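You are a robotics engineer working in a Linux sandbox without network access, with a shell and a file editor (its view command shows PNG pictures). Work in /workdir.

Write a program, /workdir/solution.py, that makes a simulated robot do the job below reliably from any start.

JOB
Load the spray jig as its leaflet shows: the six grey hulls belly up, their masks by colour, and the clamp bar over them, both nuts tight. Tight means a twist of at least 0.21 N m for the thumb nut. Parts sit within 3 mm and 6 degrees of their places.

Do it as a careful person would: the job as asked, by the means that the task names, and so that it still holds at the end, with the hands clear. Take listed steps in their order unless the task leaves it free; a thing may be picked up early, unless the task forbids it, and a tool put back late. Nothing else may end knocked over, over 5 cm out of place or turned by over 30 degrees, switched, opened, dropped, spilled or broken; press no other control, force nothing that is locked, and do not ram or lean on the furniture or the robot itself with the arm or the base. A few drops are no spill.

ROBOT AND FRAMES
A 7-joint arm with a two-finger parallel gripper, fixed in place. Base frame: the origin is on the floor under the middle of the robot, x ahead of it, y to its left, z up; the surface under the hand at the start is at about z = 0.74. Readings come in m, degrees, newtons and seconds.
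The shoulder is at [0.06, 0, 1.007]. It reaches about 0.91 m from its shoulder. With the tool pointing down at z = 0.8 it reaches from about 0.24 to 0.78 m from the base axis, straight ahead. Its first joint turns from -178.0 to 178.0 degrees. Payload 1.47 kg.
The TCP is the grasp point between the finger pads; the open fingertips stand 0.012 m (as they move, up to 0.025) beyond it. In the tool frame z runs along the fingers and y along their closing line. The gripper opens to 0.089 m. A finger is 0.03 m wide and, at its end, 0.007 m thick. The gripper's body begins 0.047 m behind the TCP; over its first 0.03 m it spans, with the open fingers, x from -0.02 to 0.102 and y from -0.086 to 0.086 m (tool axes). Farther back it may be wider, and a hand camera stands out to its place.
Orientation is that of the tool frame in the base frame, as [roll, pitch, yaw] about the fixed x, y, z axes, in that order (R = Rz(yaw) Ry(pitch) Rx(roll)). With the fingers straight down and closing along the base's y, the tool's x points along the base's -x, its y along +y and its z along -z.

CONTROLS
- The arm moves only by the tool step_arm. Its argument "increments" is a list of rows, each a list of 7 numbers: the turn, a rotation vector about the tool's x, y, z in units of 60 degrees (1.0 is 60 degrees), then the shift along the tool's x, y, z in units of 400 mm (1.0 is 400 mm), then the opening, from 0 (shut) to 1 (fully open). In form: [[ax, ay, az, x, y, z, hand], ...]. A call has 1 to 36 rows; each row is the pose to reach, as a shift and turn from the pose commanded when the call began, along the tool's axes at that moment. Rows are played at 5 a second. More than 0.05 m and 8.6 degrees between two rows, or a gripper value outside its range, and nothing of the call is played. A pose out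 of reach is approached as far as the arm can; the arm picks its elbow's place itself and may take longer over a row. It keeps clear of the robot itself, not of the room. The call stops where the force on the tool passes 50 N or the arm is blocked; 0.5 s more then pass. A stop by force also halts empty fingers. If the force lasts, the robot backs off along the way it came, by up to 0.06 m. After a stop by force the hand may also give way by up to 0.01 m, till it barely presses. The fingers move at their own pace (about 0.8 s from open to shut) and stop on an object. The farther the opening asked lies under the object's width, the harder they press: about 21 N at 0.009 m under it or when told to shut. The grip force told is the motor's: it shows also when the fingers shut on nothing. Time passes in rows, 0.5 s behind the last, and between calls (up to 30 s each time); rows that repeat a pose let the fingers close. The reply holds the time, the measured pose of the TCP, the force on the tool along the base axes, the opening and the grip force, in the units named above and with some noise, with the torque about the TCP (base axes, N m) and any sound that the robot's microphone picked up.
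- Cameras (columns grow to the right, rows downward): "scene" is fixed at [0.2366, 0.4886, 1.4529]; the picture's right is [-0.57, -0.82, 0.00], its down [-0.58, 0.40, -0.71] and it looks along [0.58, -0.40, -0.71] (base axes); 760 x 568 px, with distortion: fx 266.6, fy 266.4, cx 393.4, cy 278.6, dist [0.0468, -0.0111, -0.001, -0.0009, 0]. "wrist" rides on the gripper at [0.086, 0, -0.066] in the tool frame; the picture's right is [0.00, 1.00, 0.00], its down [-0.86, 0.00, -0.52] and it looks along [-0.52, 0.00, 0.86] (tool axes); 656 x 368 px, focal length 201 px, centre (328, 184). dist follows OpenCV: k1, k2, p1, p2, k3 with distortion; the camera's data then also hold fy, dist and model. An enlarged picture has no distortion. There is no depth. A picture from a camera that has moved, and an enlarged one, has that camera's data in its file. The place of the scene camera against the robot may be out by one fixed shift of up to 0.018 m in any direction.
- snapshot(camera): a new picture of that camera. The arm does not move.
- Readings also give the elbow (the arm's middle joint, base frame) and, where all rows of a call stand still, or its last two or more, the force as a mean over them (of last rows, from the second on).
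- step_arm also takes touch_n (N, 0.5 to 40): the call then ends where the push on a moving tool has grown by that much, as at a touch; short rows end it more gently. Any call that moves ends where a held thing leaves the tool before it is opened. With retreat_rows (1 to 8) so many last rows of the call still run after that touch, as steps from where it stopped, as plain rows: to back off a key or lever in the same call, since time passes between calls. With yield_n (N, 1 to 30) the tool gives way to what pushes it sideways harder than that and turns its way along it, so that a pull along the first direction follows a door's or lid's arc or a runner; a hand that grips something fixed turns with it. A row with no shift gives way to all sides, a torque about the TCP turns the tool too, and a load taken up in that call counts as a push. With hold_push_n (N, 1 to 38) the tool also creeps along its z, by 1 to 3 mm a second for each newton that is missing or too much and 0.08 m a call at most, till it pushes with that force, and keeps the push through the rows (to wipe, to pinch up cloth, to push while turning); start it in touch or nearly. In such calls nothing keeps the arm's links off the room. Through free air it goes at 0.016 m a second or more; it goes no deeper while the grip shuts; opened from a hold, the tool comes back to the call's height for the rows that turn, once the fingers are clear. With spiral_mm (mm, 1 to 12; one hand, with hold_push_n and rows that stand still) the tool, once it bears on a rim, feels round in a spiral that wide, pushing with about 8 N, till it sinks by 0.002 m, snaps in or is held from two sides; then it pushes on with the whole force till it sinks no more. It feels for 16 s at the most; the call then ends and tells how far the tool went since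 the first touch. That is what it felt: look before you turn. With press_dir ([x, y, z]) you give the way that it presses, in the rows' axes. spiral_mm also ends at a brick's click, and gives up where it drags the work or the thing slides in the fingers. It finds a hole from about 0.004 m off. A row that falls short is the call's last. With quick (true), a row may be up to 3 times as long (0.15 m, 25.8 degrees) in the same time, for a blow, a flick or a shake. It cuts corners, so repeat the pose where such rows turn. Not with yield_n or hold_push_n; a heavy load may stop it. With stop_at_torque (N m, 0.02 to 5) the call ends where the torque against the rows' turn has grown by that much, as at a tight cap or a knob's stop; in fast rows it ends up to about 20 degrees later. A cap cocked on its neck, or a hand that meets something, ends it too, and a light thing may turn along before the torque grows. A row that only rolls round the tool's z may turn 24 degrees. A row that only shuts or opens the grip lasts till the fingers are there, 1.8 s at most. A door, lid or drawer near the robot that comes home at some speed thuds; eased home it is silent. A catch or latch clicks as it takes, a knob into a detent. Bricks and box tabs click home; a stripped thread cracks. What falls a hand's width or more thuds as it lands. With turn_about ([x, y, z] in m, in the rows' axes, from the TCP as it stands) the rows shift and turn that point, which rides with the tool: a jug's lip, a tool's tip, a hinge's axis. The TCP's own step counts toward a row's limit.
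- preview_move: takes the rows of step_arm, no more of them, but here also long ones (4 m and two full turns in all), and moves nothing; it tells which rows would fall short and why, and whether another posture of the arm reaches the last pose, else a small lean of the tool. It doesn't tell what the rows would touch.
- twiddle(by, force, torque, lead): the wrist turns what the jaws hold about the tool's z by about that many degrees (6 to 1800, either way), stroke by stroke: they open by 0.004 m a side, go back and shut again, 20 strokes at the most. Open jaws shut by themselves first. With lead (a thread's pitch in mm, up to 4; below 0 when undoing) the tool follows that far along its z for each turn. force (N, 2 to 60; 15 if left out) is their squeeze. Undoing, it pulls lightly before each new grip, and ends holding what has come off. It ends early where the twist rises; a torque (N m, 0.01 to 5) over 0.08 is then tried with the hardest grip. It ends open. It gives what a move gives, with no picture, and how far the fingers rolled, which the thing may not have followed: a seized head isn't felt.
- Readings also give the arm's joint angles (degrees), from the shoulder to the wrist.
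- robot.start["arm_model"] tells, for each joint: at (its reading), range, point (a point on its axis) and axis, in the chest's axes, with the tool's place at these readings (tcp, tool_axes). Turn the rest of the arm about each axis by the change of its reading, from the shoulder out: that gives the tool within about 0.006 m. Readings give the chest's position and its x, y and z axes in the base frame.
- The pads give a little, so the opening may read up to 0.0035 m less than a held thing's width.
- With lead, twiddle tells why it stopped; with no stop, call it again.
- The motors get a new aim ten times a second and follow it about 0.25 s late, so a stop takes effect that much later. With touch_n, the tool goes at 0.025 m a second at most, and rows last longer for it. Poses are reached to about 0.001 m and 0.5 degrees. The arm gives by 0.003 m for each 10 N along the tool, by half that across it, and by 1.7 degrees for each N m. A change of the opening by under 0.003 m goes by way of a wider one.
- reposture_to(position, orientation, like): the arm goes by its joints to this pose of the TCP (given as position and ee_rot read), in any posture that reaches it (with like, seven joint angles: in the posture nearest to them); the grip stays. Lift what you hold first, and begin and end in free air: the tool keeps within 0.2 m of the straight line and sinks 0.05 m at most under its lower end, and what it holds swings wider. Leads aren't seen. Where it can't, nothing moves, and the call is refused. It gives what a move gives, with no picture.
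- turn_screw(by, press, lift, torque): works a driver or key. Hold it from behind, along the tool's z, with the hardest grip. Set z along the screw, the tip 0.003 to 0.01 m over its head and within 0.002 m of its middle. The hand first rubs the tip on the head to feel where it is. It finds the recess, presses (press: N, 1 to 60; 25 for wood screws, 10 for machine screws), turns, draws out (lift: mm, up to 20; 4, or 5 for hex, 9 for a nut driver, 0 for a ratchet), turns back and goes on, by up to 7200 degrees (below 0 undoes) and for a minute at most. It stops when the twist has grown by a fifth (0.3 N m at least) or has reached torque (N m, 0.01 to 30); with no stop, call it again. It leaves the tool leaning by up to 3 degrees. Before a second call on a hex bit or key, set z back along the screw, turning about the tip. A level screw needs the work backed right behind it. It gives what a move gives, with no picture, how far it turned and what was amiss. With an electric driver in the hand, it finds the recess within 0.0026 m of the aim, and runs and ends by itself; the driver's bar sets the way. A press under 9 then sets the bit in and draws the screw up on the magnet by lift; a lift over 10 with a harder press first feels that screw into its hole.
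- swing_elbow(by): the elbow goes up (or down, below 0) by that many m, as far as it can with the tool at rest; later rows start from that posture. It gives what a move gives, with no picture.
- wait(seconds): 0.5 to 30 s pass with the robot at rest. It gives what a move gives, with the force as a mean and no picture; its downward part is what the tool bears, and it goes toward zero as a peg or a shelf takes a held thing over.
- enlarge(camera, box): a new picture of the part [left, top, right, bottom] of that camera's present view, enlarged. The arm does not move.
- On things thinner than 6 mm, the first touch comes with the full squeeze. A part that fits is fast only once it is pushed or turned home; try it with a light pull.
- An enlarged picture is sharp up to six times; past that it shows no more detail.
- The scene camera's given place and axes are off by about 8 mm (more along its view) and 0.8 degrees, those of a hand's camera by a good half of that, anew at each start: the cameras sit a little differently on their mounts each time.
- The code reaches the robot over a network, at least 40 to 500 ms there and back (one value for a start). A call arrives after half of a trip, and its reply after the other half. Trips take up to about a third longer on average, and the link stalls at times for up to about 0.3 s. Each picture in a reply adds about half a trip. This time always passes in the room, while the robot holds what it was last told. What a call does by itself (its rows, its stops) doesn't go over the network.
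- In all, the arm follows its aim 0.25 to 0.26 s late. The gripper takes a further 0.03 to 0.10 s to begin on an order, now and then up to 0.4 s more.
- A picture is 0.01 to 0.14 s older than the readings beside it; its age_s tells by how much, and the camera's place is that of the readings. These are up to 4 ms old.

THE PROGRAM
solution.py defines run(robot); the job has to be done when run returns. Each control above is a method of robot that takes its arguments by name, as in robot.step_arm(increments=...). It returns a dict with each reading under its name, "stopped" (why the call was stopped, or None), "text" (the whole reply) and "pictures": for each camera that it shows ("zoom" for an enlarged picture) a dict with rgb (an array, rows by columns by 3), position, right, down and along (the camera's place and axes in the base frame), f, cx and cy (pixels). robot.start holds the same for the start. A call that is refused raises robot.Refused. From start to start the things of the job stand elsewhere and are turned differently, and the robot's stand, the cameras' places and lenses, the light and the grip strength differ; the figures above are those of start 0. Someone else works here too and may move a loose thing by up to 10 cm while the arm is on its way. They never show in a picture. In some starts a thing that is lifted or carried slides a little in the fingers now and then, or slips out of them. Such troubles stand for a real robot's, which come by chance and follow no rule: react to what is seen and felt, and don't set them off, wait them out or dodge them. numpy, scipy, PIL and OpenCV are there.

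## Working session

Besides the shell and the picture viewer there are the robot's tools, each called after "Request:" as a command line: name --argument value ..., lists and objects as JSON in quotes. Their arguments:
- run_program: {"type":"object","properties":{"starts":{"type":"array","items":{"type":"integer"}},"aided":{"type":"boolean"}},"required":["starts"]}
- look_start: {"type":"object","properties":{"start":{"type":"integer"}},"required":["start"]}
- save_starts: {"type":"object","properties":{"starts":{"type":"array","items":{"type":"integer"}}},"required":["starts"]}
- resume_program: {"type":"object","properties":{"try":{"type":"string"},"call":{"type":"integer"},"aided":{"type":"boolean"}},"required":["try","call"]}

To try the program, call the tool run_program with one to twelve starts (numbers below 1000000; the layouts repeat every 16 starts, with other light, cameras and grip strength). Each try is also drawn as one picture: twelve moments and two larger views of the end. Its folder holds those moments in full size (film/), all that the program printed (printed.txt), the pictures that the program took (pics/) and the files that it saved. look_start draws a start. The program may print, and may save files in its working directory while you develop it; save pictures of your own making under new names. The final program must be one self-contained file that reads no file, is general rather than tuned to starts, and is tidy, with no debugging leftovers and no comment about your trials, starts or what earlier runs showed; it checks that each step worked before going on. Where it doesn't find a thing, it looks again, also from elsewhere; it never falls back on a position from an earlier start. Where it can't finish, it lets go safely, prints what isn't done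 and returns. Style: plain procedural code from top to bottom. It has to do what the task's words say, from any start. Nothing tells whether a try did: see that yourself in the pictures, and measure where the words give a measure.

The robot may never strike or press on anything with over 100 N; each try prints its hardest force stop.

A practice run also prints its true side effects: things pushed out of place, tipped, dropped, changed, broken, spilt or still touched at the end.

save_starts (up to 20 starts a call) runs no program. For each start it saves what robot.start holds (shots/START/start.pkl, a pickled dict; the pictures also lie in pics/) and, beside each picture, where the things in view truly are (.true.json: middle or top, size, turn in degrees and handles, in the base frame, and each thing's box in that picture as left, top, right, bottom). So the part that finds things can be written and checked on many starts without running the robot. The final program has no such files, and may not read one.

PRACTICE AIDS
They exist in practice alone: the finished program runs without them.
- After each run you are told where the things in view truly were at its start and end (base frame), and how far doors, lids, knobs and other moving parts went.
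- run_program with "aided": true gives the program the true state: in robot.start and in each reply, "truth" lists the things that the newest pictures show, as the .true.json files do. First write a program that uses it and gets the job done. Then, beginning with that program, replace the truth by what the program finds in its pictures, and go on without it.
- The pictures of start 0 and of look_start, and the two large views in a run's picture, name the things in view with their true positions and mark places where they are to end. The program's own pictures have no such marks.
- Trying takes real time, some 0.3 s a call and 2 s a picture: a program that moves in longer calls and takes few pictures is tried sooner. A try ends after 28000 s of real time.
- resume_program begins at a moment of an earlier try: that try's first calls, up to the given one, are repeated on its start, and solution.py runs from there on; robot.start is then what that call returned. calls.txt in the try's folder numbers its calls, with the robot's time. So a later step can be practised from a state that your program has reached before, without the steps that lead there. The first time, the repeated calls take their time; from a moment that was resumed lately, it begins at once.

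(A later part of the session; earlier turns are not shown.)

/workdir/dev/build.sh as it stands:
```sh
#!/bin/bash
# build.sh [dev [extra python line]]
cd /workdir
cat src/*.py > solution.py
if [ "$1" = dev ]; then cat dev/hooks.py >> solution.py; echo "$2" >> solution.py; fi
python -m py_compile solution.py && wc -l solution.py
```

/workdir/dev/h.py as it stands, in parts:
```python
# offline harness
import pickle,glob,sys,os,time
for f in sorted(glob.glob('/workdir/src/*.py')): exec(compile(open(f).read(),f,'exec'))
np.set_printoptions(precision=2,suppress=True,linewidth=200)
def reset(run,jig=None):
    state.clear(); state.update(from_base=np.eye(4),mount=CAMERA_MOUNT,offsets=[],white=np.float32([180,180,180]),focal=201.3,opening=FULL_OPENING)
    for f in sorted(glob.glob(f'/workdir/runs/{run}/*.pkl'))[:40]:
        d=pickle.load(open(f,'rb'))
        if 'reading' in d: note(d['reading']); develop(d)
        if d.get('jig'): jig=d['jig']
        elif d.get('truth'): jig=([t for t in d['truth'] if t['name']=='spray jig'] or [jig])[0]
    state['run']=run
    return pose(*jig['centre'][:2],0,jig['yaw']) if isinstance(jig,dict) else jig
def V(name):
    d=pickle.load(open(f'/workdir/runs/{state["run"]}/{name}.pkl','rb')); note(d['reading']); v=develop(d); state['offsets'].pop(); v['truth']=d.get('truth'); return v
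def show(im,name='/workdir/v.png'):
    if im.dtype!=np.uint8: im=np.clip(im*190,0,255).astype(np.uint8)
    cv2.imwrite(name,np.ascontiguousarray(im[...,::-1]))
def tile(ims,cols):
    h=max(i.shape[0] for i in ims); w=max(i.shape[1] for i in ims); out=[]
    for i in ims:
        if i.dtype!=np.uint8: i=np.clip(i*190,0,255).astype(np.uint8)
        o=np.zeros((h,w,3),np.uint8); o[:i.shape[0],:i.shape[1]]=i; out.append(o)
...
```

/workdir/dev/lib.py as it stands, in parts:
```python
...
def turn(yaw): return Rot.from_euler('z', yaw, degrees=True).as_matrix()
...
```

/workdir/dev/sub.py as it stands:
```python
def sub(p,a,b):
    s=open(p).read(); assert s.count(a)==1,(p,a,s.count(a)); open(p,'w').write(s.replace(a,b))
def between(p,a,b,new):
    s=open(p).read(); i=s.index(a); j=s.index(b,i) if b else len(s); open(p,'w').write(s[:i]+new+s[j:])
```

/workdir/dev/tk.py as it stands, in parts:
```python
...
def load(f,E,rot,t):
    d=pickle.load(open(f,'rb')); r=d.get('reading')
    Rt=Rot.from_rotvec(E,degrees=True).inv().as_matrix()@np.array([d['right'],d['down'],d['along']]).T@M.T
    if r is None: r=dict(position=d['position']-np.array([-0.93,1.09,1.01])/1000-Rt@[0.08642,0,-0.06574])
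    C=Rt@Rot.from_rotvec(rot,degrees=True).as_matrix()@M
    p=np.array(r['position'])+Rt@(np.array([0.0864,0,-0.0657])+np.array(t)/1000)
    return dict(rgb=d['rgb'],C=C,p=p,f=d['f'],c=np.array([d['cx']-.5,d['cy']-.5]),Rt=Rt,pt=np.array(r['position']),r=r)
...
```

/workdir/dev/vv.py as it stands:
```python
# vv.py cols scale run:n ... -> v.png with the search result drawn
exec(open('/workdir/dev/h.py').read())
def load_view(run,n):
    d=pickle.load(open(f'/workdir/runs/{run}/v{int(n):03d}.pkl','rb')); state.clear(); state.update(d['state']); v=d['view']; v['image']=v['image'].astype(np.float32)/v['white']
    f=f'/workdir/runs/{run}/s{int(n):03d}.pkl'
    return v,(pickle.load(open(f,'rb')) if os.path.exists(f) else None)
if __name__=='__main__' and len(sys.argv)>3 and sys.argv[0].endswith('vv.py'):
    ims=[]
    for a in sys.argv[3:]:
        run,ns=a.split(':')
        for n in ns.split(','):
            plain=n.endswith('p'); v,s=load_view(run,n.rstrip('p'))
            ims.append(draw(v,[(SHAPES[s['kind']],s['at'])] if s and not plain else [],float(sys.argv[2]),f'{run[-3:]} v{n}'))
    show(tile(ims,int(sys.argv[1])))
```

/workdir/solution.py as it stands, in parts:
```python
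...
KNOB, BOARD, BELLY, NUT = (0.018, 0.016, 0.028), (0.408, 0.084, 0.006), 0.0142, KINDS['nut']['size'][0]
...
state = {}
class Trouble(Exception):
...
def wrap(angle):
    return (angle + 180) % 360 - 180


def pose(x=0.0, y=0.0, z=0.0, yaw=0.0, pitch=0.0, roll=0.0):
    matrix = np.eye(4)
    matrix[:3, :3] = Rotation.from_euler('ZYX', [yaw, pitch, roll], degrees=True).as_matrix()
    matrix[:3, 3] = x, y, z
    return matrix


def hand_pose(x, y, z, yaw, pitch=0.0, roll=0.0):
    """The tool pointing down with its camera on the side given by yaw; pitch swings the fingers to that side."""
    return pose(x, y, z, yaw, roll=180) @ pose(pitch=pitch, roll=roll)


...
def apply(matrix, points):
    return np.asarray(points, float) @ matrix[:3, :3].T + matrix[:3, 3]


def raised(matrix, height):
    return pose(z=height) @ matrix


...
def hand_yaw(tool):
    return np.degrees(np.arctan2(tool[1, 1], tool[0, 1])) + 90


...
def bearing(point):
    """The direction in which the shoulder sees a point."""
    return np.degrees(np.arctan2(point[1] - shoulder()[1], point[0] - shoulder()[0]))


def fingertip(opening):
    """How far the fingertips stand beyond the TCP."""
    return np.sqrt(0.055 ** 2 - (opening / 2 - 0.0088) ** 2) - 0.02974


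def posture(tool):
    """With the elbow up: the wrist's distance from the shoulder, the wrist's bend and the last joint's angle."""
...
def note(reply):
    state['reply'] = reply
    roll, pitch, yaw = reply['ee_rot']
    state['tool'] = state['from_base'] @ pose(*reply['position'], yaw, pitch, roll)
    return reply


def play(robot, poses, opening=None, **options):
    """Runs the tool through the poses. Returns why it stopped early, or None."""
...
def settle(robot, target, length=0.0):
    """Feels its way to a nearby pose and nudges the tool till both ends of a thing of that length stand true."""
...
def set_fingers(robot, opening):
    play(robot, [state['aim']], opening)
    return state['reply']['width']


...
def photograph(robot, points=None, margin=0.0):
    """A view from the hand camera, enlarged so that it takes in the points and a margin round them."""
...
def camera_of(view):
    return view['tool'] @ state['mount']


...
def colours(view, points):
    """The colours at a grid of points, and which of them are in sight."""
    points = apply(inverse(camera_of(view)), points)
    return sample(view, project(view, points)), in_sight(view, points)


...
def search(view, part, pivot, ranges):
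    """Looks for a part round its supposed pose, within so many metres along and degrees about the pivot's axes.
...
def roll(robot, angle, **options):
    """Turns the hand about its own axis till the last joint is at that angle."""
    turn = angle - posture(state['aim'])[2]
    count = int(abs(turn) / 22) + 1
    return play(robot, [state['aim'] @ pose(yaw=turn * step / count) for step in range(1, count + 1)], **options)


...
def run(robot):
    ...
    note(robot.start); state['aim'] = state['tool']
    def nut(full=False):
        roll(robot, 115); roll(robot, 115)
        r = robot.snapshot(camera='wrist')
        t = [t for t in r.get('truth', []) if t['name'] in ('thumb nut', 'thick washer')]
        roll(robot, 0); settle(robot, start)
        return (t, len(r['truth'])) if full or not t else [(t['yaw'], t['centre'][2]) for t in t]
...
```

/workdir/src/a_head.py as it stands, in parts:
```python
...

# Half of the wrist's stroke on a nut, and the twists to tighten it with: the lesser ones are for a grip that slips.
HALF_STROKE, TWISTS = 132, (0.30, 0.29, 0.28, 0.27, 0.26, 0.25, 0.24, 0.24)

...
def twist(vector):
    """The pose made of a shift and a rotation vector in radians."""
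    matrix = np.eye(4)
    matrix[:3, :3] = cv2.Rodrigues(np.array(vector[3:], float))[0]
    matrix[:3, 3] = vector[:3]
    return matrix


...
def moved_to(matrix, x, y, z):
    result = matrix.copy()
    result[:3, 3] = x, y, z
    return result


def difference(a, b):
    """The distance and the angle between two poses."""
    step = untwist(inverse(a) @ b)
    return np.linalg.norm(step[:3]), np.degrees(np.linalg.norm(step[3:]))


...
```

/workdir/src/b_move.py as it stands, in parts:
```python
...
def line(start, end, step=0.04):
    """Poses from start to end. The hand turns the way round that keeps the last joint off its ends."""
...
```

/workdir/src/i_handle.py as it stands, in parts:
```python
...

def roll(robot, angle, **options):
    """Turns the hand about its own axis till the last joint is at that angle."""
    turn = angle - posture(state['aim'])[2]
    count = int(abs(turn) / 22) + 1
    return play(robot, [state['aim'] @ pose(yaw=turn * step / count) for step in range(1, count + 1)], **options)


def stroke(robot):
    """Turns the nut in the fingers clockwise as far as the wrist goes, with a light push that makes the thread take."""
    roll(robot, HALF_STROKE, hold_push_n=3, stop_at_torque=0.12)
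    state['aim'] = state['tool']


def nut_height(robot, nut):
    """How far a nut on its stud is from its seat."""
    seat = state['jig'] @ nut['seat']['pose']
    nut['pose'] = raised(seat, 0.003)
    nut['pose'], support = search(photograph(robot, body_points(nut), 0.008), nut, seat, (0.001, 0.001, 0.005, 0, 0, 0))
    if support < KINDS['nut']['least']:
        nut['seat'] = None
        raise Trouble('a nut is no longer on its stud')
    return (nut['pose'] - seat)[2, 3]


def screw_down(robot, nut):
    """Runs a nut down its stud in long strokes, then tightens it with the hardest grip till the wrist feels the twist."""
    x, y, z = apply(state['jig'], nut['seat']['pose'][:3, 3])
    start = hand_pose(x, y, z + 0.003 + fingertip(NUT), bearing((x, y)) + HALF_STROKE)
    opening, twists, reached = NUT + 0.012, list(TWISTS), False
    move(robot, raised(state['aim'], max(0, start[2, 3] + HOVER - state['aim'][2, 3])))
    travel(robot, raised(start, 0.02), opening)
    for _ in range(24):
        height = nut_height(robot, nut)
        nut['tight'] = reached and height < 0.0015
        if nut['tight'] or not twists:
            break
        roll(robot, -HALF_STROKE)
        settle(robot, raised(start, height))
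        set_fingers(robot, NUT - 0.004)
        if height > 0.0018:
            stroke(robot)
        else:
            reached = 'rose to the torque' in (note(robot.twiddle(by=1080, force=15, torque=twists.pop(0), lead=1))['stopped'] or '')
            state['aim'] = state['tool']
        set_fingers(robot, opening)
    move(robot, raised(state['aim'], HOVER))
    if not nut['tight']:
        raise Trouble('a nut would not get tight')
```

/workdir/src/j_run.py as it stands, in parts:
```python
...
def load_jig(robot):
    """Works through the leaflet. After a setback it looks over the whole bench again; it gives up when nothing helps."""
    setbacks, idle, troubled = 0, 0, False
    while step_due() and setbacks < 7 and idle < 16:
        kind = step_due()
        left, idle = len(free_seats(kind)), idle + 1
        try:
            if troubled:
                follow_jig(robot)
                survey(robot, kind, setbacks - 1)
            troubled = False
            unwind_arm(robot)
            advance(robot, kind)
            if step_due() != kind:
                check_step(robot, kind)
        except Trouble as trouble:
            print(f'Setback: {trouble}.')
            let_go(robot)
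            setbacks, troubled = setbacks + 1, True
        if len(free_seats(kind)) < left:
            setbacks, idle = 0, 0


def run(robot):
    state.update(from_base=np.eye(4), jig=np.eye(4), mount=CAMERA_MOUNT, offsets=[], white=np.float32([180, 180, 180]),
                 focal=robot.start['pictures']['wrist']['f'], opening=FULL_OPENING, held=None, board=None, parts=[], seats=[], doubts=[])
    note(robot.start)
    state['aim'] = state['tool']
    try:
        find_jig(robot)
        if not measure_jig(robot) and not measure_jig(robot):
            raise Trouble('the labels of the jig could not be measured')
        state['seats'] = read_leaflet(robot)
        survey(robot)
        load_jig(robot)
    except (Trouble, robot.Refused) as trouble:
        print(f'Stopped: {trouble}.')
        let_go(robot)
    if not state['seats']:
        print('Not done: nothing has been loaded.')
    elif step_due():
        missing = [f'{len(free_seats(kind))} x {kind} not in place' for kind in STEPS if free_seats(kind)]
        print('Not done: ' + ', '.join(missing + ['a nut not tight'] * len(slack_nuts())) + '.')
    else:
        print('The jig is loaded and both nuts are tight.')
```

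```bash
cd /workdir; grep "photo" runs/018_start137/log.txt | tail -8; python dev/vv.py 2 1 018_start137:112p,113p,114p,111p
```

```text
  photo v110 c566 zoom 4.2
  photo v111 c575 zoom 4.1
  photo v112 c583 zoom 4.1
  photo v113 c589 zoom 4.3
  photo v114 c595 zoom 4.5
  photo v115 c602 zoom 4.0
  photo v116 c606 zoom 6.0
  photo v117 c607 zoom 5.9
```

View /workdir/v.png

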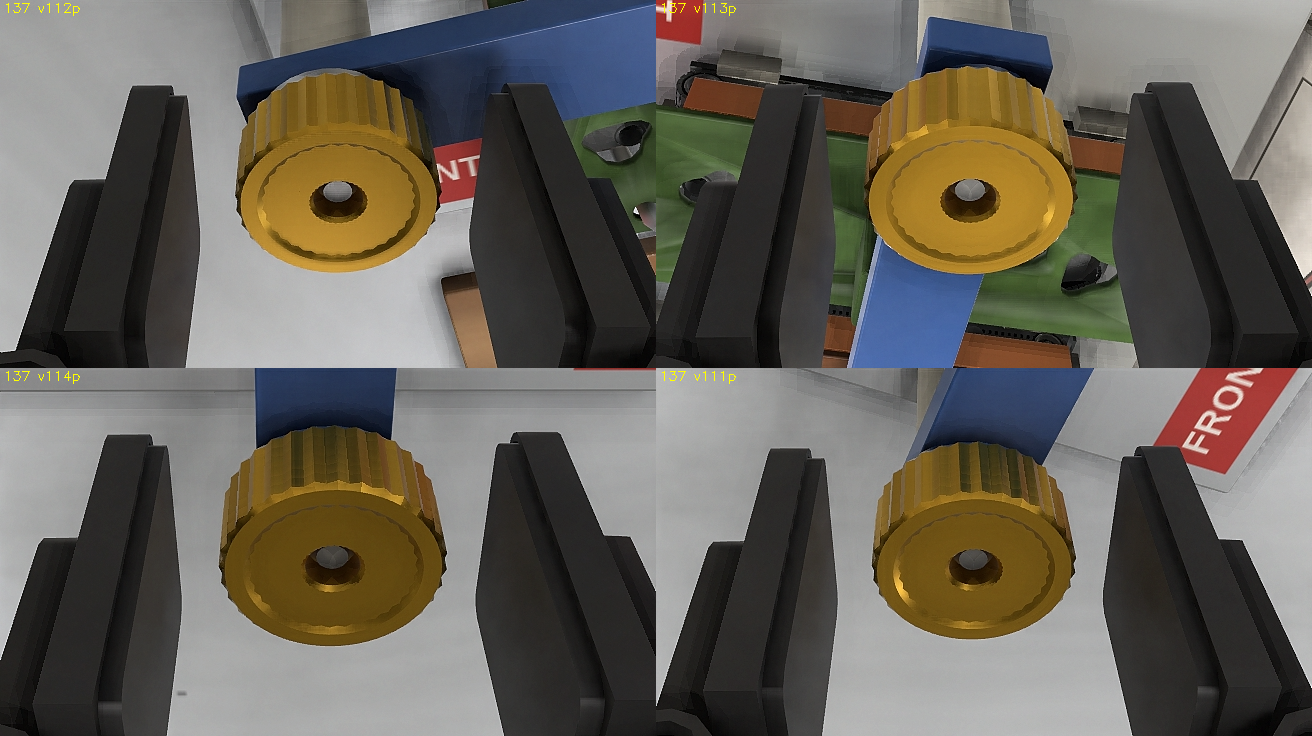

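```bash
cd /workdir; python - <<'E'
s=open('solution.py').read()
i=s.rindex("    def nut(full")
s=s[:i]+'''    import pickle
    x, y, z = apply(JIG, [-0.212, 0, 0.801]); views = []
    start = hand_pose(x, y, z + 0.003 + fingertip(NUT), bearing((x, y)))
    state['opening'] = NUT + 0.012
    def shot(tag):
        set_fingers(robot, NUT + 0.012); roll(robot, 0); settle(robot, start)
        v = photograph(robot, [[x, y, z + 0.008]], 0.016); v['tag'] = tag; views.append(v); pickle.dump((views, state['mount'], (x, y, z)), open('views.pkl', 'wb'))
    for k in range(6):
        roll(robot, -100); settle(robot, raised(start, 0.0005)); set_fingers(robot, NUT - 0.004); a = hand_yaw(state['tool'])
        stopped = play(robot, [state['aim'] @ pose(yaw=4 * k) for k in range(1, 37)], hold_push_n=2, stop_at_torque=0.06); state['aim'] = state['tool']
        print('light', wrap(a - hand_yaw(state['tool'])), stopped); set_fingers(robot, NUT + 0.012)
        if stopped: break
    shot('light')
    for limit in (0.08, 0.08, 0.11, 0.11, 0.14, 0.14, 0.17, 0.17, 0.2, 0.2, 0.3, 0.3):
        set_fingers(robot, 0); a = hand_yaw(state['tool'])
        stopped = play(robot, [state['aim'] @ pose(yaw=0.6 * k) for k in range(1, 21)], stop_at_torque=limit)
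        shot('slow %.2f turned %.1f %s T%.2f' % (limit, wrap(a - hand_yaw(state['tool'])), bool(stopped), state['reply']['torque'][2]))
    for by, tq in ((12, 0.3), (12, 0.3), (100, 0.3), (100, 0.3), (300, 0.3), (600, 0.28), (-12, 0.4), (-12, 0.4), (-100, 0.4), (-100, 0.4)):
        r = note(robot.twiddle(by=by, force=15, torque=tq, lead=1 if by > 0 else -1)); state['aim'] = state['tool']
        shot('twiddle %s %s %s' % (by, tq, r['stopped']))
'''
open('solution.py','w').write(s)
E
cat > dev/phase.py <<'E'
exec(open('/workdir/dev/h.py').read())
views,mount,(x,y,z)=pickle.load(open(f'/workdir/runs/{sys.argv[1]}/views.pkl','rb')); state['mount']=mount
strips=[]; last=None
for v in views:
    at,s=search(v,{'kind':'nut','pose':pose(x,y,z)},pose(x,y,z),(0.001,0.001,0.002,0,0,0))
    c=apply(at,[0,0,0.006]); eye=camera_of(v)[:3,3]; a0=np.arctan2(*(eye-c)[1::-1]); a=a0+np.radians(np.linspace(-52.5,52.5,420))
    P=np.array([[[c[0]+0.0137*np.cos(t),c[1]+0.0137*np.sin(t),c[2]+h] for t in a] for h in np.linspace(-0.003,0.004,14)])
    im=colours(v,P)[0]; g=np.log(im.sum(2).mean(0)+.1); g=np.gradient(cv2.GaussianBlur(g[None],(0,0),3)[0]); w=np.hanning(len(a))
    F={n:(g*w*np.exp(-1j*n*a)).sum() for n in range(16,44)}; n=int(sys.argv[2]) if len(sys.argv)>2 else max(F,key=lambda n:abs(F[n]))
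    ph=np.degrees(np.angle(F[n]))/n; d=0 if last is None else (ph-last+180/n)%(360/n)-180/n; last=ph
    print('n%d H%.2f s%.2f phase %.2f step %+.2f'%(n,(at[2,3]-z)*1000,s,ph,d),v['tag'][:80]); strips.append(im)
show(cv2.resize(np.vstack(strips),None,fx=1.5,fy=1.5))
E
```

```text
(no output)
```

Request:
resume_program --try "018_start137" --call 566

```text
start 137: the program ran to its end; ended at 1617 s after 167 calls; force stops 0; side effects: none; picture: runs/024_start137/film.png
truly, at the start (base frame, m): spray jig middle [0.363, 0.377, 0.775], turned -45.0 degrees; primed hull middle [-0.022, 0.52, 0.749], turned -37.0 degrees; primed hull middle [0.091, 0.534, 0.749], turned -55.0 degrees; primed hull middle [0.151, 0.583, 0.749], turned -43.0 degrees; primed hull middle [0.173, 0.66, 0.749], turned -43.0 degrees; primed hull middle [0.206, 0.729, 0.749], turned -47.0 degrees; primed hull middle [0.275, 0.757, 0.749], turned -49.0 degrees; spray mask middle [0.608, 0.121, 0.754], turned -46.0 degrees; spray mask middle [0.49, 0.019, 0.754], turned 130.0 degrees; spray mask middle [0.614, 0.017, 0.754], turned 137.0 degrees; spray mask middle [0.696, 0.242, 0.754], turned -41.0 degrees; spray mask middle [0.802, 0.238, 0.754], turned -41.0 degrees; spray mask middle [0.639, 0.191, 0.754], turned -38.0 degrees; clamp bar middle [0.279, 0.296, 0.758], turned -44.0 degrees; spacer sleeve middle [0.071, 0.431, 0.758], turned -19.0 degrees; thick washer middle [0.223, 0.274, 0.755], turned 136.0 degrees
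truly, at the end (base frame, m): spray jig middle [0.362, 0.376, 0.775], turned -45.0 degrees; primed hull middle [0.476, 0.264, 0.761], turned 45.0 degrees; primed hull middle [0.43, 0.309, 0.761], turned 45.0 degrees; primed hull middle [0.384, 0.352, 0.761], turned 45.0 degrees; primed hull middle [0.339, 0.399, 0.761], turned 45.0 degrees; primed hull middle [0.294, 0.444, 0.761], turned 45.0 degrees; primed hull middle [0.249, 0.49, 0.761], turned 45.0 degrees; spray mask middle [0.248, 0.489, 0.775], turned 45.0 degrees; spray mask middle [0.294, 0.445, 0.775], turned -135.0 degrees; spray mask middle [0.34, 0.399, 0.775], turned -135.0 degrees; spray mask middle [0.385, 0.354, 0.775], turned 45.0 degrees; spray mask middle [0.43, 0.309, 0.775], turned -135.0 degrees; spray mask middle [0.476, 0.264, 0.775], turned 45.0 degrees; clamp bar middle [0.362, 0.377, 0.793], turned -45.0 degrees; spacer sleeve middle [0.212, 0.527, 0.77], turned -32.0 degrees; thick washer middle [0.212, 0.527, 0.799], turned 165.0 degrees
light 143.89982546698621 None
light 144.0 None
light 131.19947639670528 stopped in row 34: the torque grew by the amount asked; the commanded pose is now the measured one
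```

```bash
cd /workdir; python dev/phase.py 024_start137 | cut -c1-8 | sort | uniq -c | sort -rn | head -3;  python dev/phase.py 024_start137 24
```

```text
      6 n25 H0.2
      6 n25 H0.1
      3 n25 H0.3
n24 H0.40 s0.54 phase 5.49 step +0.00 light
n24 H0.22 s0.54 phase 3.64 step -1.85 slow 0.08 turned 10.8 True T-0.05
n24 H0.21 s0.52 phase 4.08 step +0.44 slow 0.08 turned 0.5 True T-0.09
n24 H0.34 s0.56 phase 5.29 step +1.20 slow 0.11 turned 1.0 True T-0.08
n24 H0.23 s0.56 phase -5.77 step +3.95 slow 0.11 turned 4.1 True T-0.07
n24 H0.31 s0.55 phase -2.68 step +3.08 slow 0.14 turned 4.0 True T-0.02
n24 H0.16 s0.54 phase -1.70 step +0.98 slow 0.14 turned 0.9 True T0.02
n24 H0.32 s0.53 phase 1.68 step +3.38 slow 0.17 turned 11.9 True T-0.08
n24 H0.31 s0.54 phase 3.97 step +2.29 slow 0.17 turned 11.9 False T0.05
n24 H0.20 s0.55 phase 6.29 step +2.32 slow 0.20 turned 11.7 False T0.11
n24 H0.02 s0.52 phase 6.58 step +0.29 slow 0.20 turned 0.7 True T0.01
n24 H0.12 s0.53 phase -7.12 step +1.29 slow 0.30 turned 11.9 False T0.13
n24 H0.10 s0.56 phase -5.28 step +1.84 slow 0.30 turned 11.7 False T0.12
n24 H0.05 s0.55 phase -4.94 step +0.35 twiddle 12 0.3 None
n24 H0.28 s0.54 phase -4.56 step +0.38 twiddle 12 0.3 None
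n24 H0.12 s0.56 phase -2.82 step +1.74 twiddle 100 0.3 None
n24 H0.24 s0.54 phase -1.38 step +1.44 twiddle 100 0.3 None
n24 H0.16 s0.56 phase 1.88 step +3.26 twiddle 300 0.3 None
n24 H0.21 s0.54 phase 3.20 step +1.32 twiddle 600 0.28 None
n24 H0.42 s0.54 phase 2.96 step -0.24 twiddle -12 0.4 None
n24 H0.04 s0.55 phase 2.66 step -0.30 twiddle -12 0.4 None
n24 H0.20 s0.56 phase 1.67 step -0.98 twiddle -100 0.4 None
n24 H0.15 s0.54 phase -0.75 step -2.43 twiddle -100 0.4 None
```

View /workdir/v.png

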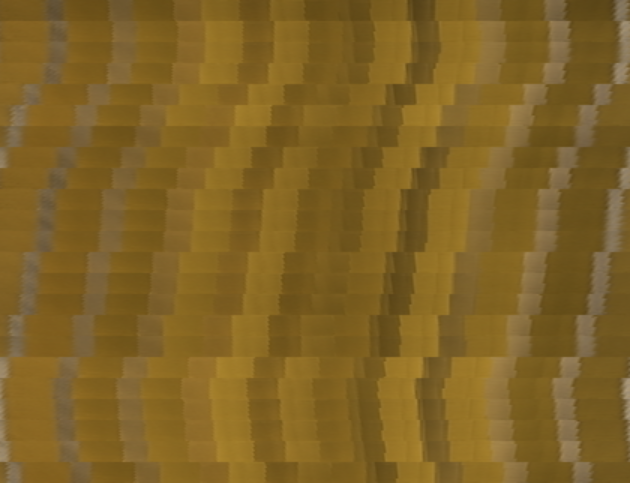

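```bash
cd /workdir; for d in runs/01[2-8]_start*; do [ -f $d/log.txt ] && echo -n "${d#*start}:$(grep -o 'w[0-9.]*/[0-9]*' $d/log.txt | cut -d/ -f2 | sort -n | tail -20 | head -1) "; done; echo; python - <<'E'
s=open('solution.py').read()
i=s.rindex("    for limit in (0.08")
s=s[:i]+'''    def turn(step, rows, calls=1):
        set_fingers(robot, 0); out = []
        if step * rows > 100: set_fingers(robot, NUT + 0.012); roll(robot, -110); settle(robot, start); set_fingers(robot, 0)
        for _ in range(calls):
            play(robot, [state['aim'] @ pose(yaw=step * k) for k in range(1, rows + 1)]); out.append(state['reply']['torque'][2])
        shot('%dx%dx%.1f T%.3f' % (calls, rows, step, np.mean(out)))
    for _ in range(7): turn(1, 1, 6)
    for _ in range(8): turn(0.6, 36)
    for _ in range(3): turn(0.2, 36)
    for _ in range(3): turn(2, 36)
    for _ in range(3): turn(6, 36)
    for _ in range(3): turn(0.6, 36)
    for speed in (0.5, 2, 6):
        hits = []
        for limit in (0.15, 0.17, 0.19, 0.21, 0.23, 0.25, 0.27):
            n = 0
            for _ in range(2):
                set_fingers(robot, 0); note(robot.wait(seconds=2))
                n += bool(play(robot, [state['aim'] @ pose(yaw=speed * k) for k in range(1, 9)], stop_at_torque=limit))
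                if posture(state['aim'])[2] > 70: set_fingers(robot, NUT + 0.012); roll(robot, -100); settle(robot, start)
            hits.append(n)
        shot('speed %s hits %s' % (speed, hits))
    for _ in range(3): turn(-0.6, 36)
'''
open('solution.py','w').write(s)
E
```

```text
100:28 104:28 107:20 110:28 100:28 101:28 103:28 106:28 107:20 110:28 112:24 121:28 116:28 118:28 121:28 123:28 132:28 135:28 137:23 139:28 
```

Request:
resume_program --try "018_start137" --call 566

```text
start 137: the program crashed; ended at 1580 s after 203 calls; force stops 0; side effects: none; picture: runs/025_start137/film.png
truly, at the start (base frame, m): spray jig middle [0.363, 0.377, 0.775], turned -45.0 degrees; primed hull middle [-0.022, 0.52, 0.749], turned -37.0 degrees; primed hull middle [0.091, 0.534, 0.749], turned -55.0 degrees; primed hull middle [0.151, 0.583, 0.749], turned -43.0 degrees; primed hull middle [0.173, 0.66, 0.749], turned -43.0 degrees; primed hull middle [0.206, 0.729, 0.749], turned -47.0 degrees; primed hull middle [0.275, 0.757, 0.749], turned -49.0 degrees; spray mask middle [0.608, 0.121, 0.754], turned -46.0 degrees; spray mask middle [0.49, 0.019, 0.754], turned 130.0 degrees; spray mask middle [0.614, 0.017, 0.754], turned 137.0 degrees; spray mask middle [0.696, 0.242, 0.754], turned -41.0 degrees; spray mask middle [0.802, 0.238, 0.754], turned -41.0 degrees; spray mask middle [0.639, 0.191, 0.754], turned -38.0 degrees; clamp bar middle [0.279, 0.296, 0.758], turned -44.0 degrees; spacer sleeve middle [0.071, 0.431, 0.758], turned -19.0 degrees; thick washer middle [0.223, 0.274, 0.755], turned 136.0 degrees
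truly, at the end (base frame, m): spray jig middle [0.363, 0.377, 0.775], turned -45.0 degrees; primed hull middle [0.476, 0.264, 0.761], turned 45.0 degrees; primed hull middle [0.431, 0.309, 0.761], turned 45.0 degrees; primed hull middle [0.384, 0.352, 0.761], turned 45.0 degrees; primed hull middle [0.34, 0.399, 0.761], turned 45.0 degrees; primed hull middle [0.295, 0.445, 0.761], turned 45.0 degrees; primed hull middle [0.249, 0.49, 0.761], turned 45.0 degrees; spray mask middle [0.249, 0.49, 0.775], turned 45.0 degrees; spray mask middle [0.295, 0.445, 0.775], turned -135.0 degrees; spray mask middle [0.34, 0.4, 0.775], turned -135.0 degrees; spray mask middle [0.385, 0.354, 0.775], turned 45.0 degrees; spray mask middle [0.43, 0.309, 0.775], turned -135.0 degrees; spray mask middle [0.476, 0.264, 0.775], turned 45.0 degrees; clamp bar middle [0.362, 0.377, 0.793], turned -45.0 degrees; spacer sleeve middle [0.213, 0.527, 0.77], turned -32.0 degrees; thick washer middle [0.213, 0.528, 0.799], turned 165.0 degrees
light 144.20000000637992 None
light 144.10069813311856 None
light 138.69982546698623 stopped in row 36: the torque grew by the amount asked; the commanded pose is now the measured one
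Traceback (most recent call last):
  File "solution.py", line 1407, in run
    for _ in range(3): turn(6, 36)
                       ~~~~^^^^^^^
  File "solution.py", line 1402, in turn
    shot('%dx%dx%.1f T%.3f' % (calls, rows, step, np.mean(out)))
    ~~~~^^^^^^^^^^^^^^^^^^^^^^^^^^^^^^^^^^^^^^^^^^^^^^^^^^^^^^^^
  File "solution.py", line 1389, in shot
    set_fingers(robot, NUT + 0.012); roll(robot, 0); settle(robot, start)
                                                     ~~~~~~^^^^^^^^^^^^^^
  File "solution.py", line 231, in settle
    play(robot, [moved_to(twist([0, 0, 0, 0, 0, -0.7 * turn]) @ state['aim'], *state['aim'][:3, 3] - 0.7 * shift)])
    ~~~~^^^^^^^^^^^^^^^^^^^^^^^^^^^^^^^^^^^^^^^^^^^^^^^^^^^^^^^^^^^^^^^^^^^^^^^^^^^^^^^^^^^^^^^^^^^^^^^^^^^^^^^^^^^
  File "solution.py", line 180, in play
    stopped = note(robot.step_arm(increments=rows, **options))['stopped']
                   ~~~~~~~~~~~~~~^^^^^^^^^^^^^^^^^^^^^^^^^^^^
Refused: row 1 steps farther than a row can; nothing moved
```

```bash
cd /workdir; python dev/phase.py 025_start137 24
```

```text
n24 H0.05 s0.52 phase 4.70 step +0.00 light
n24 H0.03 s0.56 phase -2.27 step -6.97 6x1x1.0 T0.038
n24 H0.22 s0.53 phase 4.57 step +6.84 6x1x1.0 T0.078
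n24 H-0.09 s0.54 phase -5.61 step +4.82 6x1x1.0 T0.120
n24 H-0.16 s0.57 phase -3.17 step +2.44 6x1x1.0 T0.112
n24 H0.08 s0.53 phase -0.35 step +2.82 6x1x1.0 T0.105
n24 H0.04 s0.52 phase 2.12 step +2.47 6x1x1.0 T0.127
n24 H-0.02 s0.56 phase 6.18 step +4.06 6x1x1.0 T0.163
n24 H-0.12 s0.53 phase -6.88 step +1.94 1x36x0.6 T0.110
n24 H-0.19 s0.54 phase -5.18 step +1.70 1x36x0.6 T0.160
n24 H0.01 s0.57 phase -3.40 step +1.79 1x36x0.6 T0.140
n24 H0.03 s0.55 phase -2.11 step +1.29 1x36x0.6 T0.190
n24 H0.06 s0.53 phase -1.01 step +1.09 1x36x0.6 T0.160
n24 H0.23 s0.56 phase 0.59 step +1.60 1x36x0.6 T0.160
n24 H0.12 s0.55 phase 1.36 step +0.78 1x36x0.6 T0.130
n24 H-0.03 s0.53 phase 2.39 step +1.02 1x36x0.6 T0.110
n24 H-0.05 s0.54 phase 3.23 step +0.84 1x36x0.2 T0.180
n24 H0.09 s0.56 phase 3.87 step +0.64 1x36x0.2 T0.160
n24 H0.18 s0.56 phase 4.47 step +0.61 1x36x0.2 T0.170
n24 H0.16 s0.56 phase 5.28 step +0.81 1x36x2.0 T0.130
n24 H0.20 s0.57 phase 6.16 step +0.88 1x36x2.0 T0.160
n24 H0.07 s0.55 phase 7.35 step +1.19 1x36x2.0 T0.110
```

```bash
cd /workdir; python - <<'E'
s=open('solution.py').read()
i=s.rindex("    def turn(step")
s=s[:i]+'''    def turn(opening, way=1, rows=144):
        roll(robot, -way * 72); settle(robot, hand_pose(x, y, start[2, 3], hand_yaw(state['aim']))); set_fingers(robot, opening); out = []
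        for _ in range(rows // 36):
            stopped = play(robot, [state['aim'] @ pose(yaw=way * k) for k in range(1, 37)]); out.append(state['reply']['torque'][2])
        shot('grip %.0f way %d T%.3f %s %s' % (state['reply']['finger_force'], way, np.mean(out), stopped, 'sound' in state['reply']['text']))
    for _ in range(3): turn(0, 1, 36)
    for _ in range(3): turn(0)
    for _ in range(3): turn(NUT - 0.004)
    for _ in range(7): turn(0)
    for _ in range(2): turn(NUT - 0.004)
    for _ in range(6): turn(0, -1)
'''
open('solution.py','w').write(s)
E
```

```text
(no output)
```

Request:
resume_program --try "018_start137" --call 566

```text
start 137: the program ran to its end; ended at 2219 s after 313 calls; force stops 0; side effects: none; picture: runs/026_start137/film.png
truly, at the start (base frame, m): spray jig middle [0.363, 0.377, 0.775], turned -45.0 degrees; primed hull middle [-0.022, 0.52, 0.749], turned -37.0 degrees; primed hull middle [0.091, 0.534, 0.749], turned -55.0 degrees; primed hull middle [0.151, 0.583, 0.749], turned -43.0 degrees; primed hull middle [0.173, 0.66, 0.749], turned -43.0 degrees; primed hull middle [0.206, 0.729, 0.749], turned -47.0 degrees; primed hull middle [0.275, 0.757, 0.749], turned -49.0 degrees; spray mask middle [0.608, 0.121, 0.754], turned -46.0 degrees; spray mask middle [0.49, 0.019, 0.754], turned 130.0 degrees; spray mask middle [0.614, 0.017, 0.754], turned 137.0 degrees; spray mask middle [0.696, 0.242, 0.754], turned -41.0 degrees; spray mask middle [0.802, 0.238, 0.754], turned -41.0 degrees; spray mask middle [0.639, 0.191, 0.754], turned -38.0 degrees; clamp bar middle [0.279, 0.296, 0.758], turned -44.0 degrees; spacer sleeve middle [0.071, 0.431, 0.758], turned -19.0 degrees; thick washer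 middle [0.223, 0.274, 0.755], turned 136.0 degrees
truly, at the end (base frame, m): spray jig middle [0.362, 0.377, 0.775], turned -45.0 degrees; primed hull middle [0.476, 0.264, 0.761], turned 45.0 degrees; primed hull middle [0.43, 0.309, 0.761], turned 45.0 degrees; primed hull middle [0.384, 0.352, 0.761], turned 45.0 degrees; primed hull middle [0.34, 0.399, 0.761], turned 45.0 degrees; primed hull middle [0.295, 0.445, 0.761], turned 45.0 degrees; primed hull middle [0.249, 0.49, 0.761], turned 45.0 degrees; spray mask middle [0.249, 0.49, 0.775], turned 45.0 degrees; spray mask middle [0.294, 0.445, 0.775], turned -135.0 degrees; spray mask middle [0.34, 0.399, 0.775], turned -135.0 degrees; spray mask middle [0.385, 0.354, 0.775], turned 45.0 degrees; spray mask middle [0.43, 0.309, 0.775], turned -135.0 degrees; spray mask middle [0.476, 0.264, 0.775], turned 45.0 degrees; clamp bar middle [0.362, 0.377, 0.793], turned -45.0 degrees; spacer sleeve middle [0.212, 0.527, 0.77], turned -32.0 degrees; thick washer middle [0.212, 0.527, 0.799], turned 165.0 degrees
light 143.9001745330138 None
light 144.10052359850977 None
light 137.20069813311852 stopped in row 35: the torque grew by the amount asked; the commanded pose is now the measured one
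```

```bash
cd /workdir; python dev/phase.py 026_start137 24
```

```text
n24 H0.28 s0.54 phase 3.57 step +0.00 light
n24 H0.12 s0.55 phase 5.30 step +1.73 grip 23 way 1 T0.120 None False
n24 H0.02 s0.56 phase 7.27 step +1.97 grip 23 way 1 T0.110 None False
n24 H0.10 s0.55 phase -6.09 step +1.64 grip 23 way 1 T0.150 None False
n24 H0.37 s0.57 phase 0.31 step +6.40 grip 23 way 1 T0.155 None False
n24 H0.28 s0.54 phase 4.31 step +4.00 grip 23 way 1 T0.158 None False
n24 H0.03 s0.55 phase -7.35 step +3.34 grip 23 way 1 T0.150 None False
n24 H0.19 s0.53 phase -7.34 step +0.01 grip 8 way 1 T0.065 None False
n24 H0.32 s0.56 phase -7.34 step -0.01 grip 8 way 1 T0.072 None False
n24 H-0.18 s0.54 phase -7.04 step +0.30 grip 9 way 1 T0.048 None False
n24 H-0.05 s0.59 phase -4.41 step +2.63 grip 23 way 1 T0.155 None False
n24 H0.14 s0.56 phase -1.55 step +2.86 grip 23 way 1 T0.140 None False
n24 H0.30 s0.53 phase 0.55 step +2.11 grip 22 way 1 T0.163 None False
n24 H0.05 s0.55 phase 2.12 step +1.57 grip 24 way 1 T0.138 None False
n24 H0.19 s0.56 phase 3.51 step +1.39 grip 23 way 1 T0.158 None False
n24 H0.32 s0.54 phase 4.68 step +1.17 grip 23 way 1 T0.135 None False
n24 H0.19 s0.57 phase 6.06 step +1.38 grip 23 way 1 T0.162 None False
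n24 H0.33 s0.56 phase 5.95 step -0.11 grip 9 way 1 T0.050 None False
n24 H0.19 s0.55 phase 6.14 step +0.19 grip 9 way 1 T0.045 None False
n24 H0.07 s0.54 phase 2.95 step -3.19 grip 23 way -1 T-0.163 None False
n24 H0.33 s0.53 phase -0.83 step -3.79 grip 23 way -1 T-0.150 None False
n24 H-0.14 s0.53 phase -5.93 step -5.10 grip 22 way -1 T-0.125 None False
n24 H-0.01 s0.56 phase 3.48 step -5.59 grip 23 way -1 T-0.152 None False
n24 H0.08 s0.57 phase -3.62 step -7.09 grip 22 way -1 T-0.150 None False
n24 H0.19 s0.52 phase 2.64 step +6.26 grip 23 way -1 T-0.070 None False
```

```bash
cd /workdir; cat > /tmp/e.py <<'E'
exec(open('dev/sub.py').read())
between('src/i_handle.py','def roll(robot','def stroke(','''def roll(robot, angle, step=22, **options):
    """Turns the hand about its own axis till the last joint is at that angle."""
    turn = angle - posture(state['aim'])[2]
    count = int(abs(turn) / step) + 1
    return play(robot, [state['aim'] @ pose(yaw=turn * row / count) for row in range(1, count + 1)], **options)


''')
sub('src/i_handle.py','def nut_height(','''def hard_stroke(robot):
    """A slow stroke with the hardest grip, under which a seated nut yields little by little. Returns whether it resisted."""
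    set_fingers(robot, 0)
    roll(robot, HALF_STROKE, step=2.5)
    return state['reply']['torque'][2] > 0.07


def twist_test(robot, torque):
    """Tightens the nut further. Returns whether the wrist felt that much twist."""
    stopped = note(robot.twiddle(by=1080, force=15, torque=torque, lead=1))['stopped']
    state['aim'] = state['tool']
    return 'rose to the torque' in (stopped or '')


def nut_height(''')
sub('src/i_handle.py','''"""Runs a nut down its stud in long strokes, then tightens it with the hardest grip till the wrist feels the twist."""''','''"""Runs a nut down its stud in light strokes, tightens it in hard ones, and goes on till the wrist feels the twist."""''')
sub('src/i_handle.py',"opening, twists, reached = NUT + 0.012, list(TWISTS), False","opening, twists, resisted, reached = NUT + 0.012, list(TWISTS), 0, False")
sub('src/i_handle.py',"for _ in range(24):","for _ in range(36):")
sub('src/i_handle.py','''        if height > 0.0018:
            stroke(robot)
        else:
            reached = 'rose to the torque' in (note(robot.twiddle(by=1080, force=15, torque=twists.pop(0), lead=1))['stopped'] or '')
            state['aim'] = state['tool']
''','''        if height > 0.0013:
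            stroke(robot)
        elif resisted < HARD_STROKES:
            resisted += hard_stroke(robot)
        else:
            reached = twist_test(robot, twists.pop(0))
''')
sub('src/a_head.py','''# Half of the wrist's stroke on a nut, and the twists to tighten it with: the lesser ones are for a grip that slips.
HALF_STROKE, TWISTS = 132, (0.30, 0.29, 0.28, 0.27, 0.26, 0.25, 0.24, 0.24)''','''# Half of the wrist's stroke on a nut, the number of strokes that tighten it, and the twists in N m
# of which it must then withstand one: the lesser ones are for a grip that slips.
HALF_STROKE, HARD_STROKES, TWISTS = 132, 5, (0.29, 0.28, 0.27, 0.26, 0.25, 0.24, 0.23, 0.23)''')
sub('src/b_move.py','''        play(robot, [moved_to(twist([0, 0, 0, 0, 0, -0.7 * turn]) @ state['aim'], *state['aim'][:3, 3] - 0.7 * shift)])''','''        nudged = moved_to(twist([0, 0, 0, 0, 0, -0.7 * turn]) @ state['aim'], *state['aim'][:3, 3] - 0.7 * shift)
        play(robot, line(state['aim'], nudged))''')
sub('src/j_run.py','''        except Trouble as trouble:
            print(f'Setback''','''        except (Trouble, robot.Refused) as trouble:
            print(f'Setback''')
E
python /tmp/e.py; sed -n '/^def settle/,/^def feel/p' src/b_move.py; cat > dev/phase2.py <<'E'
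exec(open('/workdir/dev/vv.py').read().split("if __name__")[0])
import re
# knurl phase after each stroke in a whole run
for run in sys.argv[1:]:
    L=open(f'/workdir/runs/{run}/log.txt').read().split('\n'); last=None; out=[]; tag=''
    for i,l in enumerate(L):
        if l.startswith('> screw_down'): out.append('\n  |'); last=None
        if ' twid ' in l: tag='R' if 'rose' in l else 't'
        m=re.search(r'step 3[0-6] .*Tz(-?[\d.]+) w2\d.\d/[12]\d',l)
        if m and 'hold_' not in l: tag='h%s'%m[1]
        if l.startswith('< nut_height'):
            n=re.search(r'v(\d+)',L[i-1])[1]; H=float(l.split()[-1])
            if H>1.4: continue
            v,s=load_view(run,n); c=apply(s['at'],[0,0,0.006]); eye=camera_of(v)[:3,3]; a=np.arctan2(*(eye-c)[1::-1])+np.radians(np.linspace(-52.5,52.5,420))
            P=np.array([[[c[0]+0.0137*np.cos(t),c[1]+0.0137*np.sin(t),c[2]+h] for t in a] for h in np.linspace(-0.003,0.004,14)])
            g=np.log(colours(v,P)[0].sum(2).mean(0)+.1); g=np.gradient(cv2.GaussianBlur(g[None],(0,0),3)[0])
            ph=np.degrees(np.angle((g*np.hanning(420)*np.exp(-24j*a)).sum()))/24
            out.append('%s H%.1f %s;'%(tag,H,'' if last is None else '%+.1f'%((ph-last+2)%15-2))); last=ph; tag=''
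    print(run,*out)
E
```

```text
def settle(robot, target, length=0.0):
    """Feels its way to a nearby pose and nudges the tool till both ends of a thing of that length stand true."""
    if feel(robot, target, 5) and state['tool'][2, 3] > target[2, 3] + 0.003:
        raise Trouble('something is in the way of the hand')
    for _ in range(4):
        shift, turn = (state['tool'] - target)[:3, 3], untwist(state['tool'] @ inverse(target))[5]
        if np.linalg.norm(shift) + abs(turn) * length / 2 < 0.0008 + length / 1500:
            break
        nudged = moved_to(twist([0, 0, 0, 0, 0, -0.7 * turn]) @ state['aim'], *state['aim'][:3, 3] - 0.7 * shift)
        play(robot, line(state['aim'], nudged))


def feel(robot, target, force):
```

```bash
cd /workdir; python - <<'E'
exec(open('dev/sub.py').read())
sub('src/i_handle.py',"if height > 0.0013:","if height >= 0.0015:")
sub('src/b_move.py',"and state['tool'][2, 3] > target[2, 3] + 0.003:","and difference(state['tool'], target)[0] > 0.0035:")
E
grep -h -B12 "held thing left" runs/01[2-8]_*/log.txt | grep "^< look_at\|held thing left" | sed 's/F\[.*stopped in/ /; s/: the held.*//' | cut -c1-120; dev/build.sh dev
```

```text
  c91 t180 step 30 [-347.8  -50.7  851.1] hy85.1 l0.1   row 21
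TROUBLE lower a move was cut short: stopped in row 21
TROUBLE set_aside a move was cut short: stopped in row 21
  c236 t445 step 35 [273.7 -41.1 861. ] hy-3.4 l0.4   row 9
TROUBLE lower a move was cut short: stopped in row 9
TROUBLE put_in_place a move was cut short: stopped in row 9
  c322 t620 step 11 [-207.2  -35.4  868.1] hy105.0 l0.2   row 9
TROUBLE lower a move was cut short: stopped in row 9
TROUBLE put_in_place a move was cut short: stopped in row 9
  c157 t265 step 21 [310.8 -79.2 798.7] hy-6.7 l0.1   row 1
TROUBLE lower a move was cut short: stopped in row 1
TROUBLE put_in_place a move was cut short: stopped in row 1
  c348 t579 step 1 [ -35.6 -159.1  781.3] hy90.0 l0.3   row 1
< look_at_bar s0.82
< look_at bar [ -10.5 -105.8  753.6] y0.3 l0.0
  c308 t534 step 8 [-10.3 -32.9 844.9] hy0.3 l0.1   row 6
TROUBLE lower a move was cut short: stopped in row 6
TROUBLE put_in_place a move was cut short: stopped in row 6
< look_at mask [342.9  61.7 740.2] y-0.1 l0.2
  c225 t394 step 19 [296.7   0.3 860.6] hy23.2 l0.2   row 10
TROUBLE lower a move was cut short: stopped in row 10
TROUBLE put_in_place a move was cut short: stopped in row 10
< look_at sleeve [-253.6   42.   739.3] y-0.0 l0.1
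  c280 t552 step 19 [-255.2  -53.   867.3] hy105.1 l0.3   row 9
TROUBLE lower a move was cut short: stopped in row 9
TROUBLE put_in_place a move was cut short: stopped in row 9
< look_at washer [  29.9 -157.8  753.1] y0.0 l0.5
  c412 t843 step 20 [216.4  -8.3 845.8] hy60.1 l0.1   row 19
TROUBLE lower a move was cut short: stopped in row 19
TROUBLE put_in_place a move was cut short: stopped in row 19
< look_at nut [ 148.9 -172.   745.9] y0.0 l0.3
  c382 t724 step 17 [ 152.8 -120.8  851.1] hy102.8 l0.2   row 8
TROUBLE lower a move was cut short: stopped in row 8
TROUBLE put_in_place a move was cut short: stopped in row 8
1489 solution.py
```

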